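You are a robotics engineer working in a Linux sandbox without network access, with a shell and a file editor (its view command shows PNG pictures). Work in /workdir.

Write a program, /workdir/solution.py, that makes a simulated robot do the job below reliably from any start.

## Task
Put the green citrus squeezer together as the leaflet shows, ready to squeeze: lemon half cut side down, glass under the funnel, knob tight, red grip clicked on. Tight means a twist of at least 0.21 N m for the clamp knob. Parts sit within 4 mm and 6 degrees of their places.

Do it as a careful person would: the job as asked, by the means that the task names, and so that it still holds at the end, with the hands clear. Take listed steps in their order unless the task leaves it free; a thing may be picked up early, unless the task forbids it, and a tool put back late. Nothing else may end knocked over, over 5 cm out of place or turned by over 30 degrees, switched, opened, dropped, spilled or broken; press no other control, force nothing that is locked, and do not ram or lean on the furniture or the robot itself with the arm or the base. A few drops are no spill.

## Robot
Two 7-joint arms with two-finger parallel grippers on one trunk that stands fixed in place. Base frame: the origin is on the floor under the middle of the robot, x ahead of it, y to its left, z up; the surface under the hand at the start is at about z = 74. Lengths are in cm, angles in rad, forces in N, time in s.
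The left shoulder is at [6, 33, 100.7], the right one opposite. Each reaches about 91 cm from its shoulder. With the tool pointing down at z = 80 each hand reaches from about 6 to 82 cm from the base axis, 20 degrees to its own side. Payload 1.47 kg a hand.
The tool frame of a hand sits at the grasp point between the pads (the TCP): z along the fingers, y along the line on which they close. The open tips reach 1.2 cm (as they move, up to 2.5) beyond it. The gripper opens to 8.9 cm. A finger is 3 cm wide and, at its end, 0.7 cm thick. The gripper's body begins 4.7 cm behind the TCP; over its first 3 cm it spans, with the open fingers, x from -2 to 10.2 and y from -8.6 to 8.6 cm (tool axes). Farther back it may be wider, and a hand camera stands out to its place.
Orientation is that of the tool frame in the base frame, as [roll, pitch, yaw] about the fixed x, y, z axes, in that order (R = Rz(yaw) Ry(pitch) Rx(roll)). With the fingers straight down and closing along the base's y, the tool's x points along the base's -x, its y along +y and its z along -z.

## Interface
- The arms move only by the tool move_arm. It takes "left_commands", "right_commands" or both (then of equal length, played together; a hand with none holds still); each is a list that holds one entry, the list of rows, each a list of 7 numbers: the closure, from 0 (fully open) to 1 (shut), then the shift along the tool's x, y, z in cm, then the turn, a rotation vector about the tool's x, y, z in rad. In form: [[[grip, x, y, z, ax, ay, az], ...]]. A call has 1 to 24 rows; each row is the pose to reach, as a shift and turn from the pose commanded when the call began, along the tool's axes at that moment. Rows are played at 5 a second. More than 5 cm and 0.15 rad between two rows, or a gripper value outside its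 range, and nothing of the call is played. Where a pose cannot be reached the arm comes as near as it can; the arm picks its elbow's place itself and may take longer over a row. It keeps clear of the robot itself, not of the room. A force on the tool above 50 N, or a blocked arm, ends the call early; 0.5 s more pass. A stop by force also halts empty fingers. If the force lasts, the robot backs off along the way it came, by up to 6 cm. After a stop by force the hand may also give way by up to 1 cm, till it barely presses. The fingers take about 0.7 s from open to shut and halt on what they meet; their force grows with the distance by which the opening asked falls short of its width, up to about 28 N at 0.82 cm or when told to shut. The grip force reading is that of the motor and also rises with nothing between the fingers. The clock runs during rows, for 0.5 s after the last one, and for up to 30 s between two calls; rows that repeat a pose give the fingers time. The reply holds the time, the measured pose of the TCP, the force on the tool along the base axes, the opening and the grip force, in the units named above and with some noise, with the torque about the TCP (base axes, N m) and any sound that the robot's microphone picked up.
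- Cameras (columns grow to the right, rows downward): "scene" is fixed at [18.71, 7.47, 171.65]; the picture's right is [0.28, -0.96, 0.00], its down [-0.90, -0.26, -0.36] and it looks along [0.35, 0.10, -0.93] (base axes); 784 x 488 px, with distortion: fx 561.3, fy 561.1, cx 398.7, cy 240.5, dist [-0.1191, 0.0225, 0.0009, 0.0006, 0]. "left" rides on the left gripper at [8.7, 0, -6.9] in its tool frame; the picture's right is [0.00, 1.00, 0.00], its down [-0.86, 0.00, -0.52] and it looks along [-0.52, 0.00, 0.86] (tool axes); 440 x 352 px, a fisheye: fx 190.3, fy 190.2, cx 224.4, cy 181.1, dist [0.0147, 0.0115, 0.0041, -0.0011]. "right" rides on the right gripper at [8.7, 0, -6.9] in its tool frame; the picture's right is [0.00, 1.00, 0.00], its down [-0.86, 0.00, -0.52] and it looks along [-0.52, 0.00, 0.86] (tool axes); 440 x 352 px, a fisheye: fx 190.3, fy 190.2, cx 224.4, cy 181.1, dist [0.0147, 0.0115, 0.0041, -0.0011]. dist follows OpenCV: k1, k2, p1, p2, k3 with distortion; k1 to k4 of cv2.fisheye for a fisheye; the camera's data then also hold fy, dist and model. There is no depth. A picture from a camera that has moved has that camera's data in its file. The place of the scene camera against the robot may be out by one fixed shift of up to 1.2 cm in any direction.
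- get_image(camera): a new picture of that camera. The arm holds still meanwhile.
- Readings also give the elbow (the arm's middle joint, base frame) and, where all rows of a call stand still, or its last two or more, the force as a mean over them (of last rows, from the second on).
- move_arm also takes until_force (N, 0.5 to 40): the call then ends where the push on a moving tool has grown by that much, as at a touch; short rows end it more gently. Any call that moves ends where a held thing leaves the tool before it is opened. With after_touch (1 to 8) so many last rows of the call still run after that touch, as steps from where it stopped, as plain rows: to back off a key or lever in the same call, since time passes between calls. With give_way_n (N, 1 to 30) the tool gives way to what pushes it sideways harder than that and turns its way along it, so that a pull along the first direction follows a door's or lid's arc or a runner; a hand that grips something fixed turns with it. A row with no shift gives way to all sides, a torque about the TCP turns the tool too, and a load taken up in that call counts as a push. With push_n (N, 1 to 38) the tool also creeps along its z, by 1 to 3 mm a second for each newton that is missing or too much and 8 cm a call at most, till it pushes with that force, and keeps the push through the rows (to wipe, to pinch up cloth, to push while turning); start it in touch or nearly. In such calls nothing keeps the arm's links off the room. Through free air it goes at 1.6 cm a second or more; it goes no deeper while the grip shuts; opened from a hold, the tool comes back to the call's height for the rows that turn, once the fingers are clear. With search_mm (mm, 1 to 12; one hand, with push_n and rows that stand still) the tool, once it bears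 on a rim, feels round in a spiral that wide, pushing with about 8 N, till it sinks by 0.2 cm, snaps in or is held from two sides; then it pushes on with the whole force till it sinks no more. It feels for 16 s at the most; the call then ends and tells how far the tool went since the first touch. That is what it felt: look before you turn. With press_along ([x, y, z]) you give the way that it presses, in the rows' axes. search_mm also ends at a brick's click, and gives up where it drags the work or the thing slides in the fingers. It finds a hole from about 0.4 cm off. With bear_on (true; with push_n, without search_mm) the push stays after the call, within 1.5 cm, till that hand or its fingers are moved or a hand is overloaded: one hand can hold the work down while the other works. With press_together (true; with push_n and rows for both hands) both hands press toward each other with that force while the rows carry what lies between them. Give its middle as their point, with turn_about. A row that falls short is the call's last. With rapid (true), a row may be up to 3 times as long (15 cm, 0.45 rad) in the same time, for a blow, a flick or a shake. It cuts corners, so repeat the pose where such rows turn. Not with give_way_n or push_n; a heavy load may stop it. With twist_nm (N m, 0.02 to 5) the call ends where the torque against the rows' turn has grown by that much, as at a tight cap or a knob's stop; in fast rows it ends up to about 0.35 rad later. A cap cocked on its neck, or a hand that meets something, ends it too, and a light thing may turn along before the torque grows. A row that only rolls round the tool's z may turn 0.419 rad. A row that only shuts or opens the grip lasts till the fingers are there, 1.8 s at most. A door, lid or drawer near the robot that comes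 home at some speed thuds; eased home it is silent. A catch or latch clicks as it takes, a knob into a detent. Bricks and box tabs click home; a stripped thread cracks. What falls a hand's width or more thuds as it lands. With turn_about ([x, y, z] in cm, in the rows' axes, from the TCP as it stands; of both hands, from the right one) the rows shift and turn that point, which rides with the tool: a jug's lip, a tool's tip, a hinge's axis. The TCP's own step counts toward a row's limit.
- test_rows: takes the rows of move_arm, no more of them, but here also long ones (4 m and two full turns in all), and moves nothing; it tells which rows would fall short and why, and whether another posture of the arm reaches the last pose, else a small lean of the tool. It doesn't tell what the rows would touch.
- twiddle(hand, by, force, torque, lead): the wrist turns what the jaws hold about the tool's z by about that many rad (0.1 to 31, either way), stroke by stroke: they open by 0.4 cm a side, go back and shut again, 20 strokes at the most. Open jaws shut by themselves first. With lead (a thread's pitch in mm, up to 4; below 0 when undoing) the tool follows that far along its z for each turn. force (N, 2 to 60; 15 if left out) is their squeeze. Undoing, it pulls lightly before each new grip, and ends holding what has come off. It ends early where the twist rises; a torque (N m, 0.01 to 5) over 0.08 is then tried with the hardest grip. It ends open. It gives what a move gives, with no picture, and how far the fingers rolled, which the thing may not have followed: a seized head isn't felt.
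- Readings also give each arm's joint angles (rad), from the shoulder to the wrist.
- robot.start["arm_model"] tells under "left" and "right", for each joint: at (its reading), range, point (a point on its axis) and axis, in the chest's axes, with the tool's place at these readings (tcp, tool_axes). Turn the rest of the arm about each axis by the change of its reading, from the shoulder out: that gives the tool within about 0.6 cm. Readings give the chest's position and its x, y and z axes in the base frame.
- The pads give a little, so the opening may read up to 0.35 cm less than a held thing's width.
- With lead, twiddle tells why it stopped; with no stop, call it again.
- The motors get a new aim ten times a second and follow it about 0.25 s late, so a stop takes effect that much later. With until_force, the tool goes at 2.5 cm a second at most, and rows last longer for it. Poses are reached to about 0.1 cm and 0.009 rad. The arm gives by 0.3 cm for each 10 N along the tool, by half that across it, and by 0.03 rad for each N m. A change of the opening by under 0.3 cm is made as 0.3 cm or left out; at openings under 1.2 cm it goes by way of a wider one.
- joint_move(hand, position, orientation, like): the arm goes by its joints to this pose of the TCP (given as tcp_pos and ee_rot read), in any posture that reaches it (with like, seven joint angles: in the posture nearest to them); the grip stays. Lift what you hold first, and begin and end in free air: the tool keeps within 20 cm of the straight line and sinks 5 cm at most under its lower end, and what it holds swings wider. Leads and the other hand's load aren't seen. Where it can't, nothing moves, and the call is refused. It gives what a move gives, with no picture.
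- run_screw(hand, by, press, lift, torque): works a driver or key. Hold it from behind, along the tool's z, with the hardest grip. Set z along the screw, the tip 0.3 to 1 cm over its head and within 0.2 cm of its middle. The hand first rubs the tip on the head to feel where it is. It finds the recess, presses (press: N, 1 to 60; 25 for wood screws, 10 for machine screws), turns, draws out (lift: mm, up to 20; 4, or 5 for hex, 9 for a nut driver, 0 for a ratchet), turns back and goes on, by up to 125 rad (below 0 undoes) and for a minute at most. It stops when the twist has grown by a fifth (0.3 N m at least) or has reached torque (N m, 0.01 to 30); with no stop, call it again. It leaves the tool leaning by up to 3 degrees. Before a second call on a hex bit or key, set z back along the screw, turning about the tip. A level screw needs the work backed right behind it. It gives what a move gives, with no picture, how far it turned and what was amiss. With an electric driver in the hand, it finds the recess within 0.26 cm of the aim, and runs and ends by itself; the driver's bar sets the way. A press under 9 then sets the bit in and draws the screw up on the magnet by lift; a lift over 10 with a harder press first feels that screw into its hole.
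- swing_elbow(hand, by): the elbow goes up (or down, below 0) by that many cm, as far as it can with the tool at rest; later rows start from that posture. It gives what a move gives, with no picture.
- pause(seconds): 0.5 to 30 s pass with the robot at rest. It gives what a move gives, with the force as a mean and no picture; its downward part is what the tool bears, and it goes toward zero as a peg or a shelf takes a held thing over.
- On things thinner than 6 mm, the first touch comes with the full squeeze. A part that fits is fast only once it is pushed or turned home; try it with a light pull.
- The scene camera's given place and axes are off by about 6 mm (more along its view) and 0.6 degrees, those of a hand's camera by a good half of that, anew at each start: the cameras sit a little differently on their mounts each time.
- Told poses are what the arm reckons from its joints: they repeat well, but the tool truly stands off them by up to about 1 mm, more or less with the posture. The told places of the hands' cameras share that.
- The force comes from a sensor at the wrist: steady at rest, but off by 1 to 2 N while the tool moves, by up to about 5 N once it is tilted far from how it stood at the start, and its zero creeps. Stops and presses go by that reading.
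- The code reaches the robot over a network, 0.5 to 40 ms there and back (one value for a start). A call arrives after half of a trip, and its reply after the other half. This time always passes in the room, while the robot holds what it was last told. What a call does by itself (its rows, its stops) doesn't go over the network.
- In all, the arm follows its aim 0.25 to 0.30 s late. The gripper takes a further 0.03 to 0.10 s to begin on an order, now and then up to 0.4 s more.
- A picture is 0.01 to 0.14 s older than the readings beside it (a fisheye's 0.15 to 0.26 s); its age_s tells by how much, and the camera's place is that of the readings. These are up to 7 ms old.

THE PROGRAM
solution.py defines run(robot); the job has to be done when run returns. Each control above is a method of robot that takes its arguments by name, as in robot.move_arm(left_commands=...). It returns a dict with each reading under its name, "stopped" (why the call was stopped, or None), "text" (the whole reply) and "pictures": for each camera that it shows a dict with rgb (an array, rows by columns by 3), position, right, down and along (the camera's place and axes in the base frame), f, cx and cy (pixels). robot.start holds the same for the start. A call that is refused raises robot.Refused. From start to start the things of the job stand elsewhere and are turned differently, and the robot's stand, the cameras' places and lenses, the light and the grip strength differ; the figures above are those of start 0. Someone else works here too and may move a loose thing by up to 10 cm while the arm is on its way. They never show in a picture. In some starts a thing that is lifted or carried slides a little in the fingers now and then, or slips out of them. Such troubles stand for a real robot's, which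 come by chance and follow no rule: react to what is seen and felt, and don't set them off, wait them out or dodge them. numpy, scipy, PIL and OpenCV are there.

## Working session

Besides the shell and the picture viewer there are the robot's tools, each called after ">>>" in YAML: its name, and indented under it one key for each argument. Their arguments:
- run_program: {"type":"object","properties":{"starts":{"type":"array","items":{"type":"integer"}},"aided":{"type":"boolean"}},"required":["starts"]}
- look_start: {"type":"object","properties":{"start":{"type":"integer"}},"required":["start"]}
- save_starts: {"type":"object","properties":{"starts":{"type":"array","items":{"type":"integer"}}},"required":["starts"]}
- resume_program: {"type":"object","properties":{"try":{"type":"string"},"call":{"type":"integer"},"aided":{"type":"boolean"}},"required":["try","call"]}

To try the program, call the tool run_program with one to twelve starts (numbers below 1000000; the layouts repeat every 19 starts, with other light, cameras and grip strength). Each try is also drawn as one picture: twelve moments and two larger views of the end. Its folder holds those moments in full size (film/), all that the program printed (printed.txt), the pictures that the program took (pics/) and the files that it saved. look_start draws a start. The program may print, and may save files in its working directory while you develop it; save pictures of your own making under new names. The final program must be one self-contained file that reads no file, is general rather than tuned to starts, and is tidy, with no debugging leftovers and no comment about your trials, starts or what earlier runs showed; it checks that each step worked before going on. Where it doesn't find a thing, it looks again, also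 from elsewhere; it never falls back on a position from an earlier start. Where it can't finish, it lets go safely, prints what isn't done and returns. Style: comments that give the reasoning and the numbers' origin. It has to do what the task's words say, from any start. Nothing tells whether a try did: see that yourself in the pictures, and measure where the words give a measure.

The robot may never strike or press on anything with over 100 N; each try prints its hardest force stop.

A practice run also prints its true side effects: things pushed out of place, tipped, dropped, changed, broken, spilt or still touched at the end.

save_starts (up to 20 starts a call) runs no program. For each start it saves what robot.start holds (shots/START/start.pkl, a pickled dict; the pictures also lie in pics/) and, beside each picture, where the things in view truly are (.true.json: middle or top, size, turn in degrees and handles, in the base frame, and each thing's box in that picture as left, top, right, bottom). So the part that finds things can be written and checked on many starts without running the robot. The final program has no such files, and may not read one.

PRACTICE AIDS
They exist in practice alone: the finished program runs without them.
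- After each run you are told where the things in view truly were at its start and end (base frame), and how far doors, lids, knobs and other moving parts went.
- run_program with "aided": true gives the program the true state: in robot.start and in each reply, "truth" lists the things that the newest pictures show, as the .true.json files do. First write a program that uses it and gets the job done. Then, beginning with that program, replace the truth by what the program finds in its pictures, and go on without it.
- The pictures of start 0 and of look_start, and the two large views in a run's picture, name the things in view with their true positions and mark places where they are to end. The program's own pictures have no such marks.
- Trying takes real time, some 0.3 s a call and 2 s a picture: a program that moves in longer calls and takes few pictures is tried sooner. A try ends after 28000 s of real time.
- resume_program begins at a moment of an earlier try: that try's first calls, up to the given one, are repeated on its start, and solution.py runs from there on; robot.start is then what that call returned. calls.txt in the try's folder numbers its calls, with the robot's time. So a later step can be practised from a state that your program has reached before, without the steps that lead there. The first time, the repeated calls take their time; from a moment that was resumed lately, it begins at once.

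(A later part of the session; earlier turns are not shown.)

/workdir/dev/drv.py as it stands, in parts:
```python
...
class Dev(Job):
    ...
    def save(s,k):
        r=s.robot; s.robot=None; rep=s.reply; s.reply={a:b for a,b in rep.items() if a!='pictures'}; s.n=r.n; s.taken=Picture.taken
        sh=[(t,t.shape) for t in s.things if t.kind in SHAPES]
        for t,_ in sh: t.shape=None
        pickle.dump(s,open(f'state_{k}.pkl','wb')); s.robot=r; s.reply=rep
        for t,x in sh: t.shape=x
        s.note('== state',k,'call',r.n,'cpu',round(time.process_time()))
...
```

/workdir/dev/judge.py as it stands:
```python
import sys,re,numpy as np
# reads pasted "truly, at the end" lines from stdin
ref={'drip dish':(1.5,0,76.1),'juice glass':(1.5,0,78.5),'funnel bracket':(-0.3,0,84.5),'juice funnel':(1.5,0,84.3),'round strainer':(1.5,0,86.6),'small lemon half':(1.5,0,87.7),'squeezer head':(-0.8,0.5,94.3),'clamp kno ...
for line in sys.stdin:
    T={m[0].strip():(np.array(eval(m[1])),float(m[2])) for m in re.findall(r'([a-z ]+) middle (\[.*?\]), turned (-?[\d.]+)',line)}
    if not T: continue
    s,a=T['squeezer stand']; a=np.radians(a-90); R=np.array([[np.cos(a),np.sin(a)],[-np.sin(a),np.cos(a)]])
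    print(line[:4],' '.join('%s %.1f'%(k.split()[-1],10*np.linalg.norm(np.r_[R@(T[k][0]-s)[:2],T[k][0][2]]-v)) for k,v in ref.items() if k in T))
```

>>> run_program:
  starts: [164,166,167,168,169,170]

```text
start 164: the program ran to its end; ended at 1198 s after 574 calls; force stops 0; side effects: none; picture: runs/100_start164/film.png
truly, at the start (base frame, cm): squeezer stand middle [49.3, -8.6, 85.8], turned -101.0 degrees; drip dish middle [64.7, 0.7, 74.7], turned 78.0 degrees; juice glass middle [43.6, 25.3, 76.8], turned 89.0 degrees; spacer sleeve middle [71.4, 1.7, 76.4], turned -4.0 degrees; spacer sleeve middle [36.8, 25.1, 76.4], turned 135.0 degrees; funnel bracket middle [58.8, 33.7, 74.9], turned -47.0 degrees; juice funnel middle [64.4, 11.5, 76.2], turned 76.0 degrees; round strainer middle [75.8, -26.4, 74.8], turned -128.0 degrees; small lemon half middle [45.5, -30.9, 75.7], turned -66.0 degrees; squeezer head middle [48.2, 9.4, 78.1], turned 96.0 degrees; lever rod middle [64.0, -26.7, 74.7], turned 128.0 degrees; clamp knob middle [71.8, -34.1, 75.0], turned -87.0 degrees; lever grip middle [70.9, -16.0, 75.2], turned 66.0 degrees; crank knob middle [46.2, 45.5, 75.6], turned -90.0 degrees; crown nut middle [55.2, 45.5, 74.8], turned -90.0 degrees
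truly, at the end (base frame, cm): squeezer stand middle [49.4, -8.7, 85.8], turned -100.0 degrees; drip dish middle [47.8, -8.4, 76.1], turned 38.0 degrees; juice glass middle [47.9, -8.4, 78.5], turned 139.0 degrees; spacer sleeve middle [54.0, -9.5, 81.2], turned 0.0 degrees; spacer sleeve middle [54.0, -9.5, 87.8], turned -176.0 degrees; funnel bracket middle [49.7, -8.8, 84.5], turned -100.0 degrees; juice funnel middle [47.9, -8.4, 84.4], turned -55.0 degrees; round strainer middle [48.0, -8.4, 86.7], turned 102.0 degrees; small lemon half middle [47.9, -8.4, 87.8], turned -107.0 degrees; squeezer head middle [50.1, -9.4, 94.3], turned -101.0 degrees; lever rod middle [51.1, -12.0, 101.0], turned 95.0 degrees; clamp knob middle [54.0, -9.5, 97.2], turned -33.0 degrees; lever grip middle [53.4, -12.5, 106.8], turned -100.0 degrees; mill paddle middle [45.2, 56.0, 78.7], turned -90.0 degrees; crank knob middle [46.2, 45.5, 75.6], turned -90.0 degrees; thumb nut middle [55.2, 52.0, 74.6], turned -90.0 degrees
The squeezer is ready.

start 166: the program ran to its end; ended at 1299 s after 726 calls; force stops 0; side effects: none; picture: runs/100_start166/film.png
truly, at the start (base frame, cm): squeezer stand middle [66.8, 4.4, 85.8], turned -97.0 degrees; drip dish middle [47.0, 16.0, 74.7], turned -110.0 degrees; juice glass middle [36.1, 32.1, 76.8], turned -49.0 degrees; spacer sleeve middle [48.8, 8.0, 76.4], turned 166.0 degrees; spacer sleeve middle [54.7, -0.5, 76.4], turned 71.0 degrees; funnel bracket middle [50.1, 29.6, 74.9], turned 58.0 degrees; juice funnel middle [35.5, 16.8, 76.2], turned -147.0 degrees; round strainer middle [67.8, -9.9, 74.8], turned -92.0 degrees; small lemon half middle [51.9, -21.2, 75.7], turned 121.0 degrees; squeezer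 head middle [45.9, -10.7, 78.1], turned 116.0 degrees; lever rod middle [61.3, -23.1, 74.7], turned 70.0 degrees; clamp knob middle [46.4, 0.7, 75.0], turned 47.0 degrees; lever grip middle [43.1, -20.0, 75.2], turned -45.0 degrees; crank knob middle [41.2, 50.5, 75.6], turned -90.0 degrees; crown nut middle [50.2, 50.5, 74.8], turned -90.0 degrees
truly, at the end (base frame, cm): squeezer stand middle [66.9, 4.4, 85.8], turned -97.0 degrees; drip dish middle [65.5, 4.6, 76.1], turned -132.0 degrees; juice glass middle [65.5, 4.5, 78.5], turned 62.0 degrees; spacer sleeve middle [71.5, 3.8, 87.8], turned -67.0 degrees; spacer sleeve middle [71.6, 3.8, 81.2], turned -55.0 degrees; funnel bracket middle [67.2, 4.3, 84.5], turned -97.0 degrees; juice funnel middle [65.4, 4.5, 84.4], turned 85.0 degrees; round strainer middle [65.4, 4.4, 86.7], turned -160.0 degrees; small lemon half middle [65.5, 4.6, 87.8], turned 66.0 degrees; squeezer head middle [67.6, 3.7, 94.3], turned -98.0 degrees; lever rod middle [68.7, 1.1, 101.0], turned 81.0 degrees; clamp knob middle [71.5, 3.8, 97.2], turned 143.0 degrees; lever grip middle [71.0, 0.8, 106.8], turned -160.0 degrees; crank knob middle [41.2, 50.5, 75.6], turned -90.0 degrees; mill paddle middle [40.2, 61.0, 78.7], turned -90.0 degrees; crown nut middle [50.2, 50.5, 74.8], turned -90.0 degrees
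The squeezer is ready.

start 167: the program ran to its end; ended at 1316 s after 628 calls; force stops 0; side effects: none; picture: runs/100_start167/film.png
truly, at the start (base frame, cm): squeezer stand middle [65.6, -5.0, 85.8], turned -160.0 degrees; drip dish middle [57.2, 9.8, 74.7], turned 3.0 degrees; juice glass middle [47.9, 17.4, 76.8], turned -167.0 degrees; spacer sleeve middle [47.9, -13.6, 76.4], turned -174.0 degrees; spacer sleeve middle [49.6, 33.0, 76.4], turned 1.0 degrees; funnel bracket middle [61.2, 30.9, 74.9], turned 55.0 degrees; juice funnel middle [70.6, 10.6, 76.2], turned -79.0 degrees; round strainer middle [65.8, -25.6, 74.8], turned 132.0 degrees; small lemon half middle [47.4, -1.8, 75.7], turned -3.0 degrees; squeezer head middle [47.5, -25.9, 78.1], turned 170.0 degrees; lever rod middle [73.6, -24.5, 74.7], turned 84.0 degrees; clamp knob middle [56.4, -18.5, 75.0], turned -165.0 degrees; lever grip middle [38.5, -27.1, 75.2], turned -1.0 degrees
truly, at the end (base frame, cm): squeezer stand middle [65.6, -5.0, 85.8], turned -160.0 degrees; drip dish middle [65.0, -3.7, 76.1], turned -142.0 degrees; juice glass middle [65.1, -3.7, 78.5], turned 105.0 degrees; spacer sleeve middle [67.2, -9.4, 81.2], turned 115.0 degrees; spacer sleeve middle [67.2, -9.3, 87.8], turned 169.0 degrees; funnel bracket middle [65.7, -5.3, 84.5], turned -160.0 degrees; juice funnel middle [65.1, -3.6, 84.4], turned 176.0 degrees; round strainer middle [65.0, -3.7, 86.7], turned -179.0 degrees; small lemon half middle [65.1, -3.7, 87.8], turned 91.0 degrees; squeezer head middle [65.4, -5.9, 94.3], turned -161.0 degrees; lever rod middle [63.6, -8.1, 101.0], turned -44.0 degrees; clamp knob middle [67.2, -9.4, 97.2], turned 62.0 degrees;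 lever grip middle [64.3, -10.3, 106.8], turned 91.0 degrees; mill paddle middle [45.2, 56.0, 78.7], turned -90.0 degrees; crank knob middle [46.2, 45.5, 75.6], turned -90.0 degrees; thumb nut middle [55.2, 52.0, 74.6], turned -90.0 degrees
The squeezer is ready.

start 168: the program ran to its end; ended at 1255 s after 570 calls; force stops 0; side effects: none; picture: runs/100_start168/film.png
truly, at the start (base frame, cm): squeezer stand middle [57.8, 6.3, 85.8], turned -82.0 degrees; drip dish middle [71.6, 19.6, 74.7], turned 94.0 degrees; juice glass middle [51.0, 37.6, 76.8], turned 6.0 degrees; spacer sleeve middle [48.6, 23.3, 76.4], turned 159.0 degrees; spacer sleeve middle [42.6, 6.7, 76.4], turned 17.0 degrees; funnel bracket middle [51.1, 48.3, 74.9], turned 87.0 degrees; juice funnel middle [73.3, 3.7, 76.2], turned -53.0 degrees; round strainer middle [51.8, -12.5, 74.8], turned -112.0 degrees; small lemon half middle [39.9, -4.6, 75.7], turned -30.0 degrees; squeezer head middle [48.0, -25.1, 78.1], turned -129.0 degrees; lever rod middle [67.1, -16.0, 74.7], turned 87.0 degrees; clamp knob middle [59.8, -21.1, 75.0], turned 119.0 degrees; lever grip middle [60.0, -12.2, 75.2], turned -154.0 degrees
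truly, at the end (base frame, cm): squeezer stand middle [57.8, 6.3, 85.8], turned -82.0 degrees; drip dish middle [56.3, 6.1, 76.1], turned 12.0 degrees; juice glass middle [56.2, 6.0, 78.5], turned -62.0 degrees; funnel bracket middle [58.1, 6.4, 84.5], turned -82.0 degrees; juice funnel middle [56.3, 6.2, 84.4], turned -29.0 degrees; round strainer middle [56.4, 6.3, 86.7], turned 46.0 degrees; small lemon half middle [56.4, 6.1, 87.8], turned -112.0 degrees; squeezer head middle [58.7, 5.9, 94.3], turned -82.0 degrees; lever rod middle [60.4, 3.7, 101.0], turned 88.0 degrees; clamp knob middle [62.4, 7.0, 97.2], turned 112.0 degrees; lever grip middle [62.7, 4.0, 106.8], turned -94.0 degrees; crank knob middle [46.2, 55.5, 75.6], turned -90.0 degrees; mill paddle middle [45.2, 66.0, 78.7], turned -90.0 degrees; crown nut middle [55.2, 55.5, 74.8], turned -90.0 degrees; thumb nut middle [55.2, 62.0, 74.6], turned -90.0 degrees; thumb nut middle [55.2, 67.5, 74.6], turned -90.0 degrees
The squeezer is ready.

start 169: the program ran to its end; ended at 1154 s after 558 calls; force stops 0; side effects: none; picture: runs/100_start169/film.png
truly, at the start (base frame, cm): squeezer stand middle [54.9, 0.3, 85.8], turned -91.0 degrees; drip dish middle [45.2, 17.7, 74.7], turned -160.0 degrees; juice glass middle [44.5, 35.8, 76.8], turned -108.0 degrees; spacer sleeve middle [44.3, -10.3, 76.4], turned 16.0 degrees; spacer sleeve middle [35.4, 2.4, 76.4], turned -128.0 degrees; funnel bracket middle [64.7, 29.8, 74.9], turned 16.0 degrees; juice funnel middle [63.3, 13.7, 76.2], turned 37.0 degrees; round strainer middle [35.6, -32.2, 74.8], turned 101.0 degrees; small lemon half middle [64.6, -11.4, 75.7], turned 93.0 degrees; squeezer head middle [46.2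, -25.1, 78.1], turned -163.0 degrees; lever rod middle [71.3, -28.1, 74.7], turned 104.0 degrees; clamp knob middle [52.2, -13.3, 75.0], turned -111.0 degrees; lever grip middle [58.4, -17.7, 75.2], turned 31.0 degrees; crank knob middle [41.2, 45.5, 75.6], turned -90.0 degrees; crown nut middle [50.2, 45.5, 74.8], turned -90.0 degrees
truly, at the end (base frame, cm): squeezer stand middle [54.9, 0.3, 85.8], turned -91.0 degrees; drip dish middle [53.4, 0.3, 76.1], turned 168.0 degrees; juice glass middle [53.4, 0.2, 78.5], turned -157.0 degrees; spacer sleeve middle [59.6, 0.2, 87.8], turned 20.0 degrees; funnel bracket middle [55.2, 0.2, 84.5], turned -91.0 degrees; juice funnel middle [53.5, 0.2, 84.4], turned -39.0 degrees; round strainer middle [53.5, 0.2, 86.7], turned -20.0 degrees; small lemon half middle [53.3, 0.3, 87.8], turned -43.0 degrees; squeezer head middle [55.7, -0.3, 94.3], turned -91.0 degrees; lever rod middle [57.1, -2.7, 101.0], turned 89.0 degrees; clamp knob middle [59.6, 0.2, 97.2], turned 138.0 degrees; lever grip middle [59.5, -2.8, 106.8], turned -94.0 degrees; mill paddle middle [40.2, 56.0, 78.7], turned -90.0 degrees; crank knob middle [41.2, 45.5, 75.6], turned -90.0 degrees; thumb nut middle [50.2, 52.0, 74.6], turned -90.0 degrees; crown nut middle [50.2, 45.5, 74.8], turned -90.0 degrees
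The squeezer is ready.

start 170: the program ran to its end; ended at 1477 s after 864 calls; force stops 0; side effects: none; picture: runs/100_start170/film.png
truly, at the start (base frame, cm): squeezer stand middle [63.2, 5.0, 85.8], turned -90.0 degrees; drip dish middle [49.5, 9.6, 74.7], turned 90.0 degrees; juice glass middle [72.0, 38.3, 76.8], turned 93.0 degrees; spacer sleeve middle [68.5, 19.0, 76.4], turned 2.0 degrees; spacer sleeve middle [51.2, -1.3, 76.4], turned 166.0 degrees; funnel bracket middle [77.5, 23.9, 74.9], turned -87.0 degrees; juice funnel middle [51.4, 42.5, 76.2], turned 174.0 degrees; round strainer middle [77.9, 2.6, 74.8], turned -79.0 degrees; small lemon half middle [54.9, -24.0, 75.7], turned 173.0 degrees; squeezer head middle [54.2, -12.6, 78.1], turned 59.0 degrees; lever rod middle [81.4, -18.0, 74.7], turned 85.0 degrees; clamp knob middle [67.9, -7.8, 75.0], turned 104.0 degrees; lever grip middle [45.1, -0.7, 75.2], turned -14.0 degrees; crank knob middle [51.2, 50.5, 75.6], turned -90.0 degrees
truly, at the end (base frame, cm): squeezer stand middle [63.2, 5.0, 85.8], turned -90.0 degrees; drip dish middle [61.6, 5.0, 76.1], turned 165.0 degrees; juice glass middle [61.7, 5.0, 78.5], turned 97.0 degrees; spacer sleeve middle [67.9, 5.0, 87.8], turned 91.0 degrees; spacer sleeve middle [68.0, 5.0, 81.2], turned -169.0 degrees; funnel bracket middle [63.5, 5.0, 84.5], turned -90.0 degrees; juice funnel middle [61.6, 5.0, 84.4], turned 38.0 degrees; round strainer middle [61.7, 4.9, 86.7], turned -79.0 degrees; small lemon half middle [61.6, 5.1, 87.8], turned 39.0 degrees; squeezer head middle [64.0, 4.5, 94.3], turned -90.0 degrees; lever rod middle [65.5, 2.0, 101.0], turned 6.0 degrees; clamp knob middle [67.9, 5.0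, 97.2], turned 60.0 degrees; lever grip middle [67.8, 2.0, 106.8], turned 113.0 degrees; crank knob middle [51.2, 50.5, 75.6], turned -90.0 degrees; mill paddle middle [50.2, 61.0, 78.7], turned -90.0 degrees; crown nut middle [60.2, 50.5, 74.8], turned -90.0 degrees
The squeezer is ready.
```

```bash
cd /workdir && cmp solution.py dev/safe7.py && echo same
```

```text
same
```

>>> run_program:
  starts: [171,172,173,174,175,176]

```text
start 171: the program ran to its end; ended at 1327 s after 643 calls; force stops 0; side effects: none; picture: runs/101_start171/film.png
truly, at the start (base frame, cm): squeezer stand middle [57.6, 10.0, 85.8], turned -87.0 degrees; drip dish middle [40.8, 22.4, 74.7], turned 119.0 degrees; juice glass middle [38.8, 44.5, 76.8], turned 64.0 degrees; spacer sleeve middle [66.4, 32.8, 76.4], turned 38.0 degrees; spacer sleeve middle [49.8, 21.1, 76.4], turned -106.0 degrees; funnel bracket middle [52.4, 47.2, 74.9], turned 87.0 degrees; juice funnel middle [57.9, 34.1, 76.2], turned -44.0 degrees; round strainer middle [36.4, -17.1, 74.8], turned 117.0 degrees; small lemon half middle [45.3, -11.2, 75.7], turned 104.0 degrees; squeezer head middle [53.2, -2.5, 78.1], turned -95.0 degrees; lever rod middle [60.6, -15.5, 74.7], turned 69.0 degrees; clamp knob middle [40.6, 2.9, 75.0], turned 63.0 degrees; lever grip middle [66.3, -5.0, 75.2], turned 137.0 degrees
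truly, at the end (base frame, cm): squeezer stand middle [66.6, 9.4, 85.8], turned -90.0 degrees; drip dish middle [65.1, 9.4, 76.1], turned 31.0 degrees; juice glass middle [65.0, 9.6, 78.5], turned -56.0 degrees; spacer sleeve middle [71.3, 9.4, 87.8], turned -36.0 degrees; funnel bracket middle [66.9, 9.4, 84.5], turned -90.0 degrees; juice funnel middle [65.2, 9.3, 84.4], turned 93.0 degrees; round strainer middle [65.2, 9.4, 86.7], turned -93.0 degrees; small lemon half middle [65.3, 9.5, 87.8], turned -123.0 degrees; squeezer head middle [67.4, 8.8, 94.3], turned -90.0 degrees; lever rod middle [68.8, 6.4, 101.0], turned 75.0 degrees; clamp knob middle [71.3, 9.4, 97.2], turned -154.0 degrees; lever grip middle [71.1, 6.3, 106.8], turned -102.0 degrees; crank knob middle [41.2, 60.5, 75.6], turned -90.0 degrees; crown nut middle [50.2, 60.5, 74.8], turned -90.0 degrees; mill paddle middle [40.2, 71.0, 78.7], turned -90.0 degrees; cup deck middle [55.7, -60.8, 75.7], turned -90.0 degrees
The squeezer is ready.

start 172: the program ran to its end; ended at 1218 s after 587 calls; force stops 0; side effects: none; picture: runs/101_start172/film.png
truly, at the start (base frame, cm): squeezer stand middle [58.6, 4.5, 85.8], turned -97.0 degrees; drip dish middle [44.9, 1.8, 74.7], turned 105.0 degrees; juice glass middle [49.8, 27.3, 76.8], turned -48.0 degrees; spacer sleeve middle [47.7, 38.9, 76.4], turned 107.0 degrees; spacer sleeve middle [74.4, 15.4, 76.4], turned 47.0 degrees; funnel bracket middle [62.2, 37.4, 74.9], turned -151.0 degrees; juice funnel middle [65.2, 21.9, 76.2], turned 64.0 degrees; round strainer middle [78.0, 0.7, 74.8], turned -25.0 degrees; small lemon half middle [47.3, -17.1, 75.7], turned 7.0 degrees; squeezer head middle [58.3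, -15.0, 78.1], turned -4.0 degrees; lever rod middle [83.1, -21.3, 74.7], turned 113.0 degrees; clamp knob middle [43.0, -29.4, 75.0], turned -56.0 degrees; lever grip middle [52.1, -26.9, 75.2], turned -85.0 degrees; crank knob middle [51.2, 50.5, 75.6], turned -90.0 degrees
truly, at the end (base frame, cm): squeezer stand middle [58.7, 4.5, 85.8], turned -97.0 degrees; drip dish middle [57.2, 4.7, 76.1], turned -97.0 degrees; juice glass middle [57.1, 4.6, 78.5], turned 49.0 degrees; spacer sleeve middle [63.3, 3.9, 87.8], turned -22.0 degrees; spacer sleeve middle [63.4, 3.9, 81.2], turned 23.0 degrees; funnel bracket middle [59.0, 4.5, 84.5], turned -97.0 degrees; juice funnel middle [57.2, 4.6, 84.4], turned 87.0 degrees; round strainer middle [57.3, 4.6, 86.7], turned -18.0 degrees; small lemon half middle [57.4, 4.8, 87.8], turned -134.0 degrees; squeezer head middle [59.4, 3.9, 94.3], turned -98.0 degrees; lever rod middle [60.5, 1.2, 101.0], turned 94.0 degrees; clamp knob middle [63.3, 3.9, 97.2], turned -11.0 degrees; lever grip middle [62.7, 0.9, 106.8], turned -98.0 degrees; crank knob middle [51.2, 50.5, 75.6], turned -90.0 degrees; mill paddle middle [50.2, 61.0, 78.7], turned -90.0 degrees; crown nut middle [60.2, 50.5, 74.8], turned -90.0 degrees
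The squeezer is ready.

start 173: the program ran to its end; ended at 1233 s after 569 calls; force stops 0; side effects: none; picture: runs/101_start173/film.png
truly, at the start (base frame, cm): squeezer stand middle [48.0, 16.0, 85.8], turned 173.0 degrees; drip dish middle [42.3, 33.7, 74.7], turned 82.0 degrees; juice glass middle [57.2, 32.5, 76.8], turned 146.0 degrees; spacer sleeve middle [56.8, -3.9, 76.4], turned 37.0 degrees; spacer sleeve middle [59.2, 15.4, 76.4], turned -3.0 degrees; funnel bracket middle [55.8, 46.1, 74.9], turned -172.0 degrees; juice funnel middle [67.2, 35.1, 76.2], turned -119.0 degrees; round strainer middle [37.2, -1.5, 74.8], turned -174.0 degrees; small lemon half middle [51.1, -14.3, 75.7], turned 2.0 degrees; squeezer head middle [68.2, 16.9, 78.1], turned -22.0 degrees; lever rod middle [66.5, -8.9, 74.7], turned 123.0 degrees; clamp knob middle [34.3, -11.1, 75.0], turned -89.0 degrees; lever grip middle [61.5, 4.3, 75.2], turned -146.0 degrees
truly, at the end (base frame, cm): squeezer stand middle [48.0, 16.0, 85.8], turned 173.0 degrees; drip dish middle [48.2, 17.4, 76.1], turned -90.0 degrees; juice glass middle [48.3, 17.5, 78.5], turned 108.0 degrees; spacer sleeve middle [47.4, 11.4, 87.8], turned 59.0 degrees; spacer sleeve middle [47.4, 11.3, 81.2], turned -9.0 degrees; funnel bracket middle [47.9, 15.7, 84.5], turned 172.0 degrees; juice funnel middle [48.2, 17.5, 84.4], turned -172.0 degrees; round strainer middle [48.2, 17.6, 86.7], turned 73.0 degrees; small lemon half middle [48.2, 17.5, 87.8], turned 172.0 degrees; squeezer head middle [47.3, 15.3, 94.3], turned 172.0 degrees; lever rod middle [44.7, 14.1, 101.0], turned 128.0 degrees; clamp knob middle [47.4, 11.3, 97.2], turned -60.0 degrees; lever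 grip middle [44.3, 11.9, 106.8], turned -51.0 degrees; crank knob middle [41.2, 60.5, 75.6], turned -90.0 degrees; crown nut middle [50.2, 60.5, 74.8], turned -90.0 degrees; mill paddle middle [40.2, 71.0, 78.7], turned -90.0 degrees
The squeezer is ready.

start 174: the program ran to its end; ended at 2527 s after 699 calls; force stops 0; side effects: squeezer head on the floor; picture: runs/101_start174/film.png
truly, at the start (base frame, cm): squeezer stand middle [65.0, 10.2, 85.8], turned -102.0 degrees; drip dish middle [46.9, 1.6, 74.7], turned -159.0 degrees; juice glass middle [73.0, 25.8, 76.8], turned 48.0 degrees; spacer sleeve middle [69.2, 40.8, 76.4], turned 77.0 degrees; spacer sleeve middle [77.9, 5.1, 76.4], turned -6.0 degrees; funnel bracket middle [58.7, 31.1, 74.9], turned -148.0 degrees; juice funnel middle [48.5, 15.7, 76.2], turned 55.0 degrees; round strainer middle [77.7, -6.9, 74.8], turned 9.0 degrees; small lemon half middle [62.4, -8.0, 75.7], turned -30.0 degrees; squeezer head middle [48.5, -9.6, 78.1], turned 67.0 degrees; lever rod middle [76.8, -18.2, 74.7], turned 91.0 degrees; clamp knob middle [47.9, -21.9, 75.0], turned -169.0 degrees; lever grip middle [68.4, -20.3, 75.2], turned -175.0 degrees; crank knob middle [51.2, 50.5, 75.6], turned -90.0 degrees
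truly, at the end (base frame, cm): squeezer stand middle [65.0, 10.2, 85.8], turned -102.0 degrees; drip dish middle [63.6, 10.5, 76.1], turned -10.0 degrees; juice glass middle [63.6, 10.5, 78.5], turned 81.0 degrees; spacer sleeve middle [69.6, 9.2, 87.8], turned -77.0 degrees; spacer sleeve middle [69.7, 9.2, 81.2], turned -79.0 degrees; funnel bracket middle [65.3, 10.1, 84.4], turned -102.0 degrees; juice funnel middle [63.7, 10.5, 84.2], turned -122.0 degrees; round strainer middle [63.7, 10.4, 86.6], turned 26.0 degrees; small lemon half middle [63.5, 10.6, 87.7], turned -72.0 degrees; squeezer head middle [30.6, 4.4, 3.9], turned -80.0 degrees; lever rod middle [76.8, -18.2, 74.7], turned 91.0 degrees; clamp knob middle [47.9, -21.9, 75.0], turned -169.0 degrees; lever grip middle [68.4, -20.3, 75.2], turned -175.0 degrees; crank knob middle [51.2, 50.5, 75.6], turned -90.0 degrees; mill paddle middle [50.2, 61.0, 78.7], turned -90.0 degrees; crown nut middle [60.2, 50.5, 74.8], turned -90.0 degrees
Stopped: the head is nowhere to be seen.
Not done: head not fitted, knob not fitted, rod not fitted, grip not fitted, knob not tight, grip not clicked on

start 175: the program ran to its end; ended at 1360 s after 623 calls; force stops 0; side effects: none; picture: runs/101_start175/film.png
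truly, at the start (base frame, cm): squeezer stand middle [58.2, 10.0, 85.8], turned -90.0 degrees; drip dish middle [47.4, 25.4, 74.7], turned -173.0 degrees; juice glass middle [46.1, 38.1, 76.8], turned -153.0 degrees; spacer sleeve middle [44.7, 8.7, 76.4], turned -152.0 degrees; spacer sleeve middle [59.8, 27.0, 76.4], turned 40.0 degrees; funnel bracket middle [59.6, 39.2, 74.9], turned -142.0 degrees; juice funnel middle [70.7, 25.5, 76.2], turned 16.0 degrees; round strainer middle [63.8, -23.7, 74.8], turned -134.0 degrees; small lemon half middle [70.2, -2.9, 75.7], turned 158.0 degrees; squeezer head middle [73.3, 11.2, 78.1], turned -39.0 degrees; lever rod middle [59.8, -9.7, 74.7], turned 99.0 degrees; clamp knob middle [41.9, -3.6, 75.0], turned -178.0 degrees; lever grip middle [72.0, -11.5, 75.2], turned -61.0 degrees; crank knob middle [46.2, 55.5, 75.6], turned -90.0 degrees; crown nut middle [55.2, 55.5, 74.8], turned -90.0 degrees
truly, at the end (base frame, cm): squeezer stand middle [58.2, 10.1, 85.8], turned -90.0 degrees; drip dish middle [56.8, 10.2, 76.1], turned 97.0 degrees; juice glass middle [56.8, 10.1, 78.5], turned 41.0 degrees; spacer sleeve middle [62.9, 10.1, 87.8], turned 144.0 degrees; funnel bracket middle [58.6, 10.1, 84.5], turned -90.0 degrees; juice funnel middle [56.7, 10.1, 84.4], turned -179.0 degrees; round strainer middle [56.7, 10.1, 86.7], turned 90.0 degrees; small lemon half middle [56.7, 10.1, 87.8], turned 157.0 degrees; squeezer head middle [59.1, 9.5, 94.3], turned -91.0 degrees; lever rod middle [60.5, 7.1, 101.0], turned 88.0 degrees; clamp knob middle [62.9, 10.0, 97.2], turned 171.0 degrees; lever grip middle [62.8, 7.0, 106.8], turned -94.0 degrees; crank knob middle [46.2, 55.5, 75.6], turned -90.0 degrees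; mill paddle middle [45.2, 66.0, 78.7], turned -90.0 degrees; crown nut middle [55.2, 55.5, 74.8], turned -90.0 degrees; thumb nut middle [55.2, 62.0, 74.6], turned -90.0 degrees
The squeezer is ready.

start 176: the program ran to its end; ended at 1113 s after 553 calls; force stops 0; side effects: none; picture: runs/101_start176/film.png
truly, at the start (base frame, cm): squeezer stand middle [55.5, 7.0, 85.8], turned -1.0 degrees; drip dish middle [38.6, 15.3, 74.7], turned 151.0 degrees; juice glass middle [38.3, 4.3, 76.8], turned 176.0 degrees; spacer sleeve middle [63.9, -5.6, 76.4], turned -36.0 degrees; spacer sleeve middle [67.7, 5.4, 76.4], turned -52.0 degrees; funnel bracket middle [49.8, 36.4, 74.9], turned -102.0 degrees; juice funnel middle [60.1, 22.8, 76.2], turned 78.0 degrees; round strainer middle [35.6, -11.8, 74.8], turned 139.0 degrees; small lemon half middle [38.7, -21.8, 75.7], turned 167.0 degrees; squeezer head middle [53.5, -16.2, 78.1], turned 85.0 degrees; lever rod middle [57.8, -28.2, 74.7], turned 81.0 degrees; clamp knob middle [36.1, -2.7, 75.0], turned -116.0 degrees; lever grip middle [69.9, -18.2, 75.2], turned -104.0 degrees
truly, at the end (base frame, cm): squeezer stand middle [55.5, 7.0, 85.8], turned -1.0 degrees; drip dish middle [55.6, 5.6, 76.1], turned -63.0 degrees; juice glass middle [55.5, 5.6, 78.5], turned -94.0 degrees; spacer sleeve middle [55.6, 11.7, 87.8], turned -50.0 degrees; spacer sleeve middle [55.6, 11.8, 81.2], turned -52.0 degrees; funnel bracket middle [55.5, 7.3, 84.5], turned -2.0 degrees; juice funnel middle [55.4, 5.5, 84.4], turned 46.0 degrees; round strainer middle [55.4, 5.5, 86.7], turned 62.0 degrees; small lemon half middle [55.4, 5.6, 87.8], turned -165.0 degrees; squeezer head middle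 [56.0, 7.8, 94.3], turned -2.0 degrees; lever rod middle [58.5, 9.2, 101.0], turned 104.0 degrees; clamp knob middle [55.6, 11.7, 97.2], turned 117.0 degrees; lever grip middle [58.6, 11.5, 106.8], turned -92.0 degrees; mill paddle middle [40.2, 56.0, 78.7], turned -90.0 degrees; crank knob middle [41.2, 45.5, 75.6], turned -90.0 degrees; thumb nut middle [50.2, 52.0, 74.6], turned -90.0 degrees
The squeezer is ready.
```

```bash
cd /workdir; cat > dev/sheet.py <<'E'
import sys,glob,json
from PIL import Image,ImageDraw
run,a,b,cols,w=sys.argv[1],int(sys.argv[2]),int(sys.argv[3]),int(sys.argv[4]),int(sys.argv[5]); h=w*352//440
F=[f for f in sorted(glob.glob(f'/workdir/runs/{run}/pics/*.png'),key=lambda f:int(f.split('/')[-1].split('_')[0])) if '/000_' not in f]
T=[l.split() for l in open(f'/workdir/runs/{run}/calls.txt') if 'get_image' in l]
print(len(F),len(T)); S=list(range(a,min(b,len(F))))
W=Image.new('RGB',(w*cols,h*-(-len(S)//cols)))
for n,i in enumerate(S):
    im=Image.open(F[i]).resize((w,h),Image.LANCZOS); ImageDraw.Draw(im).text((1,1),f'{i}\n{T[i][0]}\n{float(T[i][1]):.0f}s',fill='yellow'); W.paste(im,(w*(n%cols),h*(n//cols)))
W.save(sys.argv[6])
E
python3 dev/sheet.py 101_start174 72 102 6 240 /tmp/s174.png; ls runs/101_start174/film
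```

```text
183 183
00_0s.png
01_54s.png
02_136s.png
03_214s.png
04_342s.png
05_540s.png
06_837s.png
07_1123s.png
08_1386s.png
09_1666s.png
10_2089s.png
11_2527s.png
```

View /tmp/s174.png

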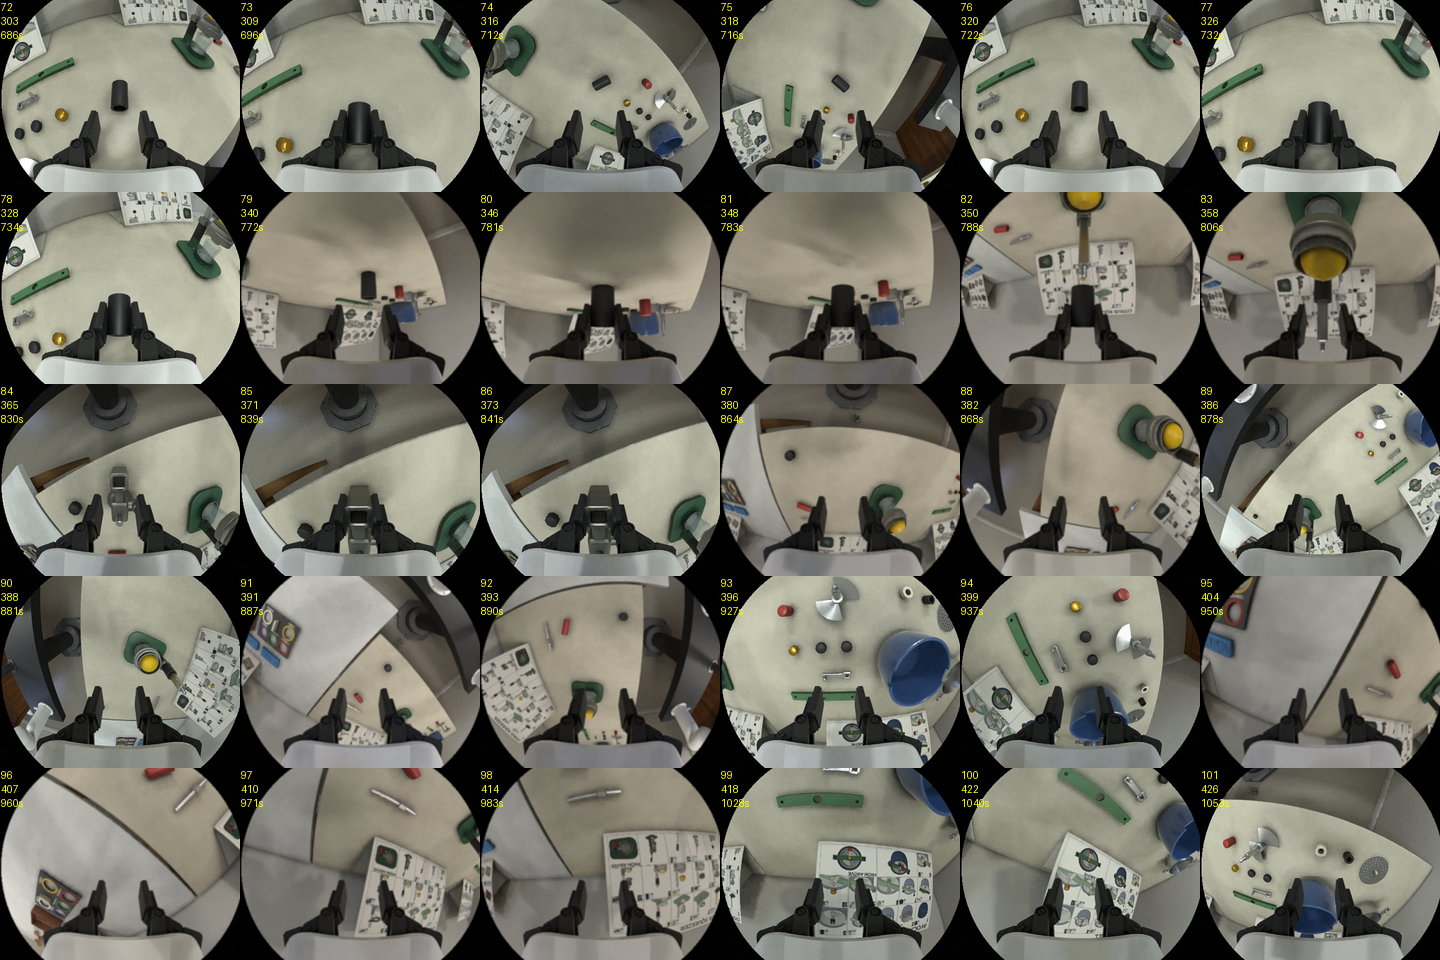

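```bash
cd /workdir && for r in runs/10[01]_start*; do echo -n "${r#runs/}:$(grep -c get_image $r/calls.txt) "; done; echo; python3 dev/sheet.py 100_start170 16 160 14 120 /tmp/s170.png; python3 dev/sheet.py 101_start171 0 126 14 120 /tmp/s171.png; python3 dev/judge.py <<'E'
167 squeezer stand middle [65.6, -5.0, 85.8], turned -160.0; drip dish middle [65.0, -3.7, 76.1], turned 0; juice glass middle [65.1, -3.7, 78.5], turned 0; funnel bracket middle [65.7, -5.3, 84.5], turned 0; juice funnel middle [65.1, -3.6, 84.4], turned 0; round strainer middle [65.0, -3.7, 86.7], turned 0; small lemon half middle [65.1, -3.7, 87.8], turned 0; squeezer head middle [65.4, -5.9, 94.3], turned 0; lever rod middle [63.6, -8.1, 101.0], turned 0; clamp knob middle [67.2, -9.4, 97.2], turned 0; lever grip middle [64.3, -10.3, 106.8], turned 0
168 squeezer stand middle [57.8, 6.3, 85.8], turned -82.0; drip dish middle [56.3, 6.1, 76.1], turned 0; juice glass middle [56.2, 6.0, 78.5], turned 0; funnel bracket middle [58.1, 6.4, 84.5], turned 0; juice funnel middle [56.3, 6.2, 84.4], turned 0; round strainer middle [56.4, 6.3, 86.7], turned 0; small lemon half middle [56.4, 6.1, 87.8], turned 0; squeezer head middle [58.7, 5.9, 94.3], turned 0; lever rod middle [60.4, 3.7, 101.0], turned 0; clamp knob middle [62.4, 7.0, 97.2], turned 0; lever grip middle [62.7, 4.0, 106.8], turned 0
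169 squeezer stand middle [54.9, 0.3, 85.8], turned -91.0; drip dish middle [53.4, 0.3, 76.1], turned 0; juice glass middle [53.4, 0.2, 78.5], turned 0; funnel bracket middle [55.2, 0.2, 84.5], turned 0; juice funnel middle [53.5, 0.2, 84.4], turned 0; round strainer middle [53.5, 0.2, 86.7], turned 0; small lemon half middle [53.3, 0.3, 87.8], turned 0; squeezer head middle [55.7, -0.3, 94.3], turned 0; lever rod middle [57.1, -2.7, 101.0], turned 0; clamp knob middle [59.6, 0.2, 97.2], turned 0; lever grip middle [59.5, -2.8, 106.8], turned 0
170 squeezer stand middle [63.2, 5.0, 85.8], turned -90.0; drip dish middle [61.6, 5.0, 76.1], turned 0; juice glass middle [61.7, 5.0, 78.5], turned 0; funnel bracket middle [63.5, 5.0, 84.5], turned 0; juice funnel middle [61.6, 5.0, 84.4], turned 0; round strainer middle [61.7, 4.9, 86.7], turned 0; small lemon half middle [61.6, 5.1, 87.8], turned 0; squeezer head middle [64.0, 4.5, 94.3], turned 0; lever rod middle [65.5, 2.0, 101.0], turned 0; clamp knob middle [67.9, 5.0, 97.2], turned 0; lever grip middle [67.8, 2.0, 106.8], turned 0
171 squeezer stand middle [66.6, 9.4, 85.8], turned -90.0; drip dish middle [65.1, 9.4, 76.1], turned 0; juice glass middle [65.0, 9.6, 78.5], turned 0; funnel bracket middle [66.9, 9.4, 84.5], turned 0; juice funnel middle [65.2, 9.3, 84.4], turned 0; round strainer middle [65.2, 9.4, 86.7], turned 0; small lemon half middle [65.3, 9.5, 87.8], turned 0; squeezer head middle [67.4, 8.8, 94.3], turned 0; lever rod middle [68.8, 6.4, 101.0], turned 0; clamp knob middle [71.3, 9.4, 97.2], turned 0; lever grip middle [71.1, 6.3, 106.8], turned 0
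172 squeezer stand middle [58.7, 4.5, 85.8], turned -97.0; drip dish middle [57.2, 4.7, 76.1], turned 0; juice glass middle [57.1, 4.6, 78.5], turned 0; funnel bracket middle [59.0, 4.5, 84.5], turned 0; juice funnel middle [57.2, 4.6, 84.4], turned 0; round strainer middle [57.3, 4.6, 86.7], turned 0; small lemon half middle [57.4, 4.8, 87.8], turned 0; squeezer head middle [59.4, 3.9, 94.3], turned 0; lever rod middle [60.5, 1.2, 101.0], turned 0; clamp knob middle [63.3, 3.9, 97.2], turned 0; lever grip middle [62.7, 0.9, 106.8], turned 0
173 squeezer stand middle [48.0, 16.0, 85.8], turned 173.0; drip dish middle [48.2, 17.4, 76.1], turned 0; juice glass middle [48.3, 17.5, 78.5], turned 0; funnel bracket middle [47.9, 15.7, 84.5], turned 0; juice funnel middle [48.2, 17.5, 84.4], turned 0; round strainer middle [48.2, 17.6, 86.7], turned 0; small lemon half middle [48.2, 17.5, 87.8], turned 0; squeezer head middle [47.3, 15.3, 94.3], turned 0; lever rod middle [44.7, 14.1, 101.0], turned 0; clamp knob middle [47.4, 11.3, 97.2], turned 0; lever grip middle [44.3, 11.9, 106.8], turned 0
175 squeezer stand middle [58.2, 10.1, 85.8], turned -90.0; drip dish middle [56.8, 10.2, 76.1], turned 0; juice glass middle [56.8, 10.1, 78.5], turned 0; funnel bracket middle [58.6, 10.1, 84.5], turned 0; juice funnel middle [56.7, 10.1, 84.4], turned 0; round strainer middle [56.7, 10.1, 86.7], turned 0; small lemon half middle [56.7, 10.1, 87.8], turned 0; squeezer head middle [59.1, 9.5, 94.3], turned 0; lever rod middle [60.5, 7.1, 101.0], turned 0; clamp knob middle [62.9, 10.0, 97.2], turned 0; lever grip middle [62.8, 7.0, 106.8], turned 0
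176 squeezer stand middle [55.5, 7.0, 85.8], turned -1.0; drip dish middle [55.6, 5.6, 76.1], turned 0; juice glass middle [55.5, 5.6, 78.5], turned 0; funnel bracket middle [55.5, 7.3, 84.5], turned 0; juice funnel middle [55.4, 5.5, 84.4], turned 0; round strainer middle [55.4, 5.5, 86.7], turned 0; small lemon half middle [55.4, 5.6, 87.8], turned 0; squeezer head middle [56.0, 7.8, 94.3], turned 0; lever rod middle [58.5, 9.2, 101.0], turned 0; clamp knob middle [55.6, 11.7, 97.2], turned 0; lever grip middle [58.6, 11.5, 106.8], turned 0
E
cmp solution.py dev/safe7.py && cmp solution.py runs/101_start176/solution.py && echo final-is-the-tested-file
```

```text
100_start164:126 100_start166:125 100_start167:131 100_start168:120 100_start169:114 100_start170:136 101_start171:143 101_start172:116 101_start173:127 101_start174:183 101_start175:132 101_start176:117 
136 136
143 143
167  dish 1.4 glass 1.1 bracket 0.2 funnel 1.0 strainer 1.7 half 1.5 head 0.2 knob 0.2 rod 0.9 grip 0.7
168  dish 0.2 glass 1.5 bracket 0.6 funnel 1.5 strainer 2.5 half 1.3 head 0.4 knob 0.7 rod 1.1 grip 0.8
169  dish 0.3 glass 1.3 bracket 0.9 funnel 1.9 strainer 1.9 half 1.4 head 0.9 knob 0.2 rod 0.6 grip 0.6
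170  dish 1.0 glass 0.0 bracket 0.0 funnel 1.4 strainer 1.4 half 1.7 head 0.0 knob 0.0 rod 0.0 grip 0.0
171  dish 0.0 glass 2.2 bracket 0.0 funnel 1.7 strainer 1.4 half 2.4 head 1.0 knob 0.0 rod 1.0 grip 1.4
172  dish 0.2 glass 1.4 bracket 0.4 funnel 1.3 strainer 1.6 half 2.4 head 0.3 knob 0.7 rod 1.2 grip 2.1
173  dish 0.9 glass 1.2 bracket 0.6 funnel 1.0 strainer 1.5 half 1.0 head 1.1 knob 0.4 rod 0.5 grip 1.9
175  dish 1.4 glass 1.0 bracket 1.0 funnel 1.0 strainer 1.0 half 1.0 head 1.4 knob 1.0 rod 0.0 grip 1.0
176  dish 1.6 glass 1.0 bracket 0.1 funnel 1.2 strainer 1.2 half 1.6 head 0.2 knob 0.2 rod 0.6 grip 0.5
final-is-the-tested-file
```

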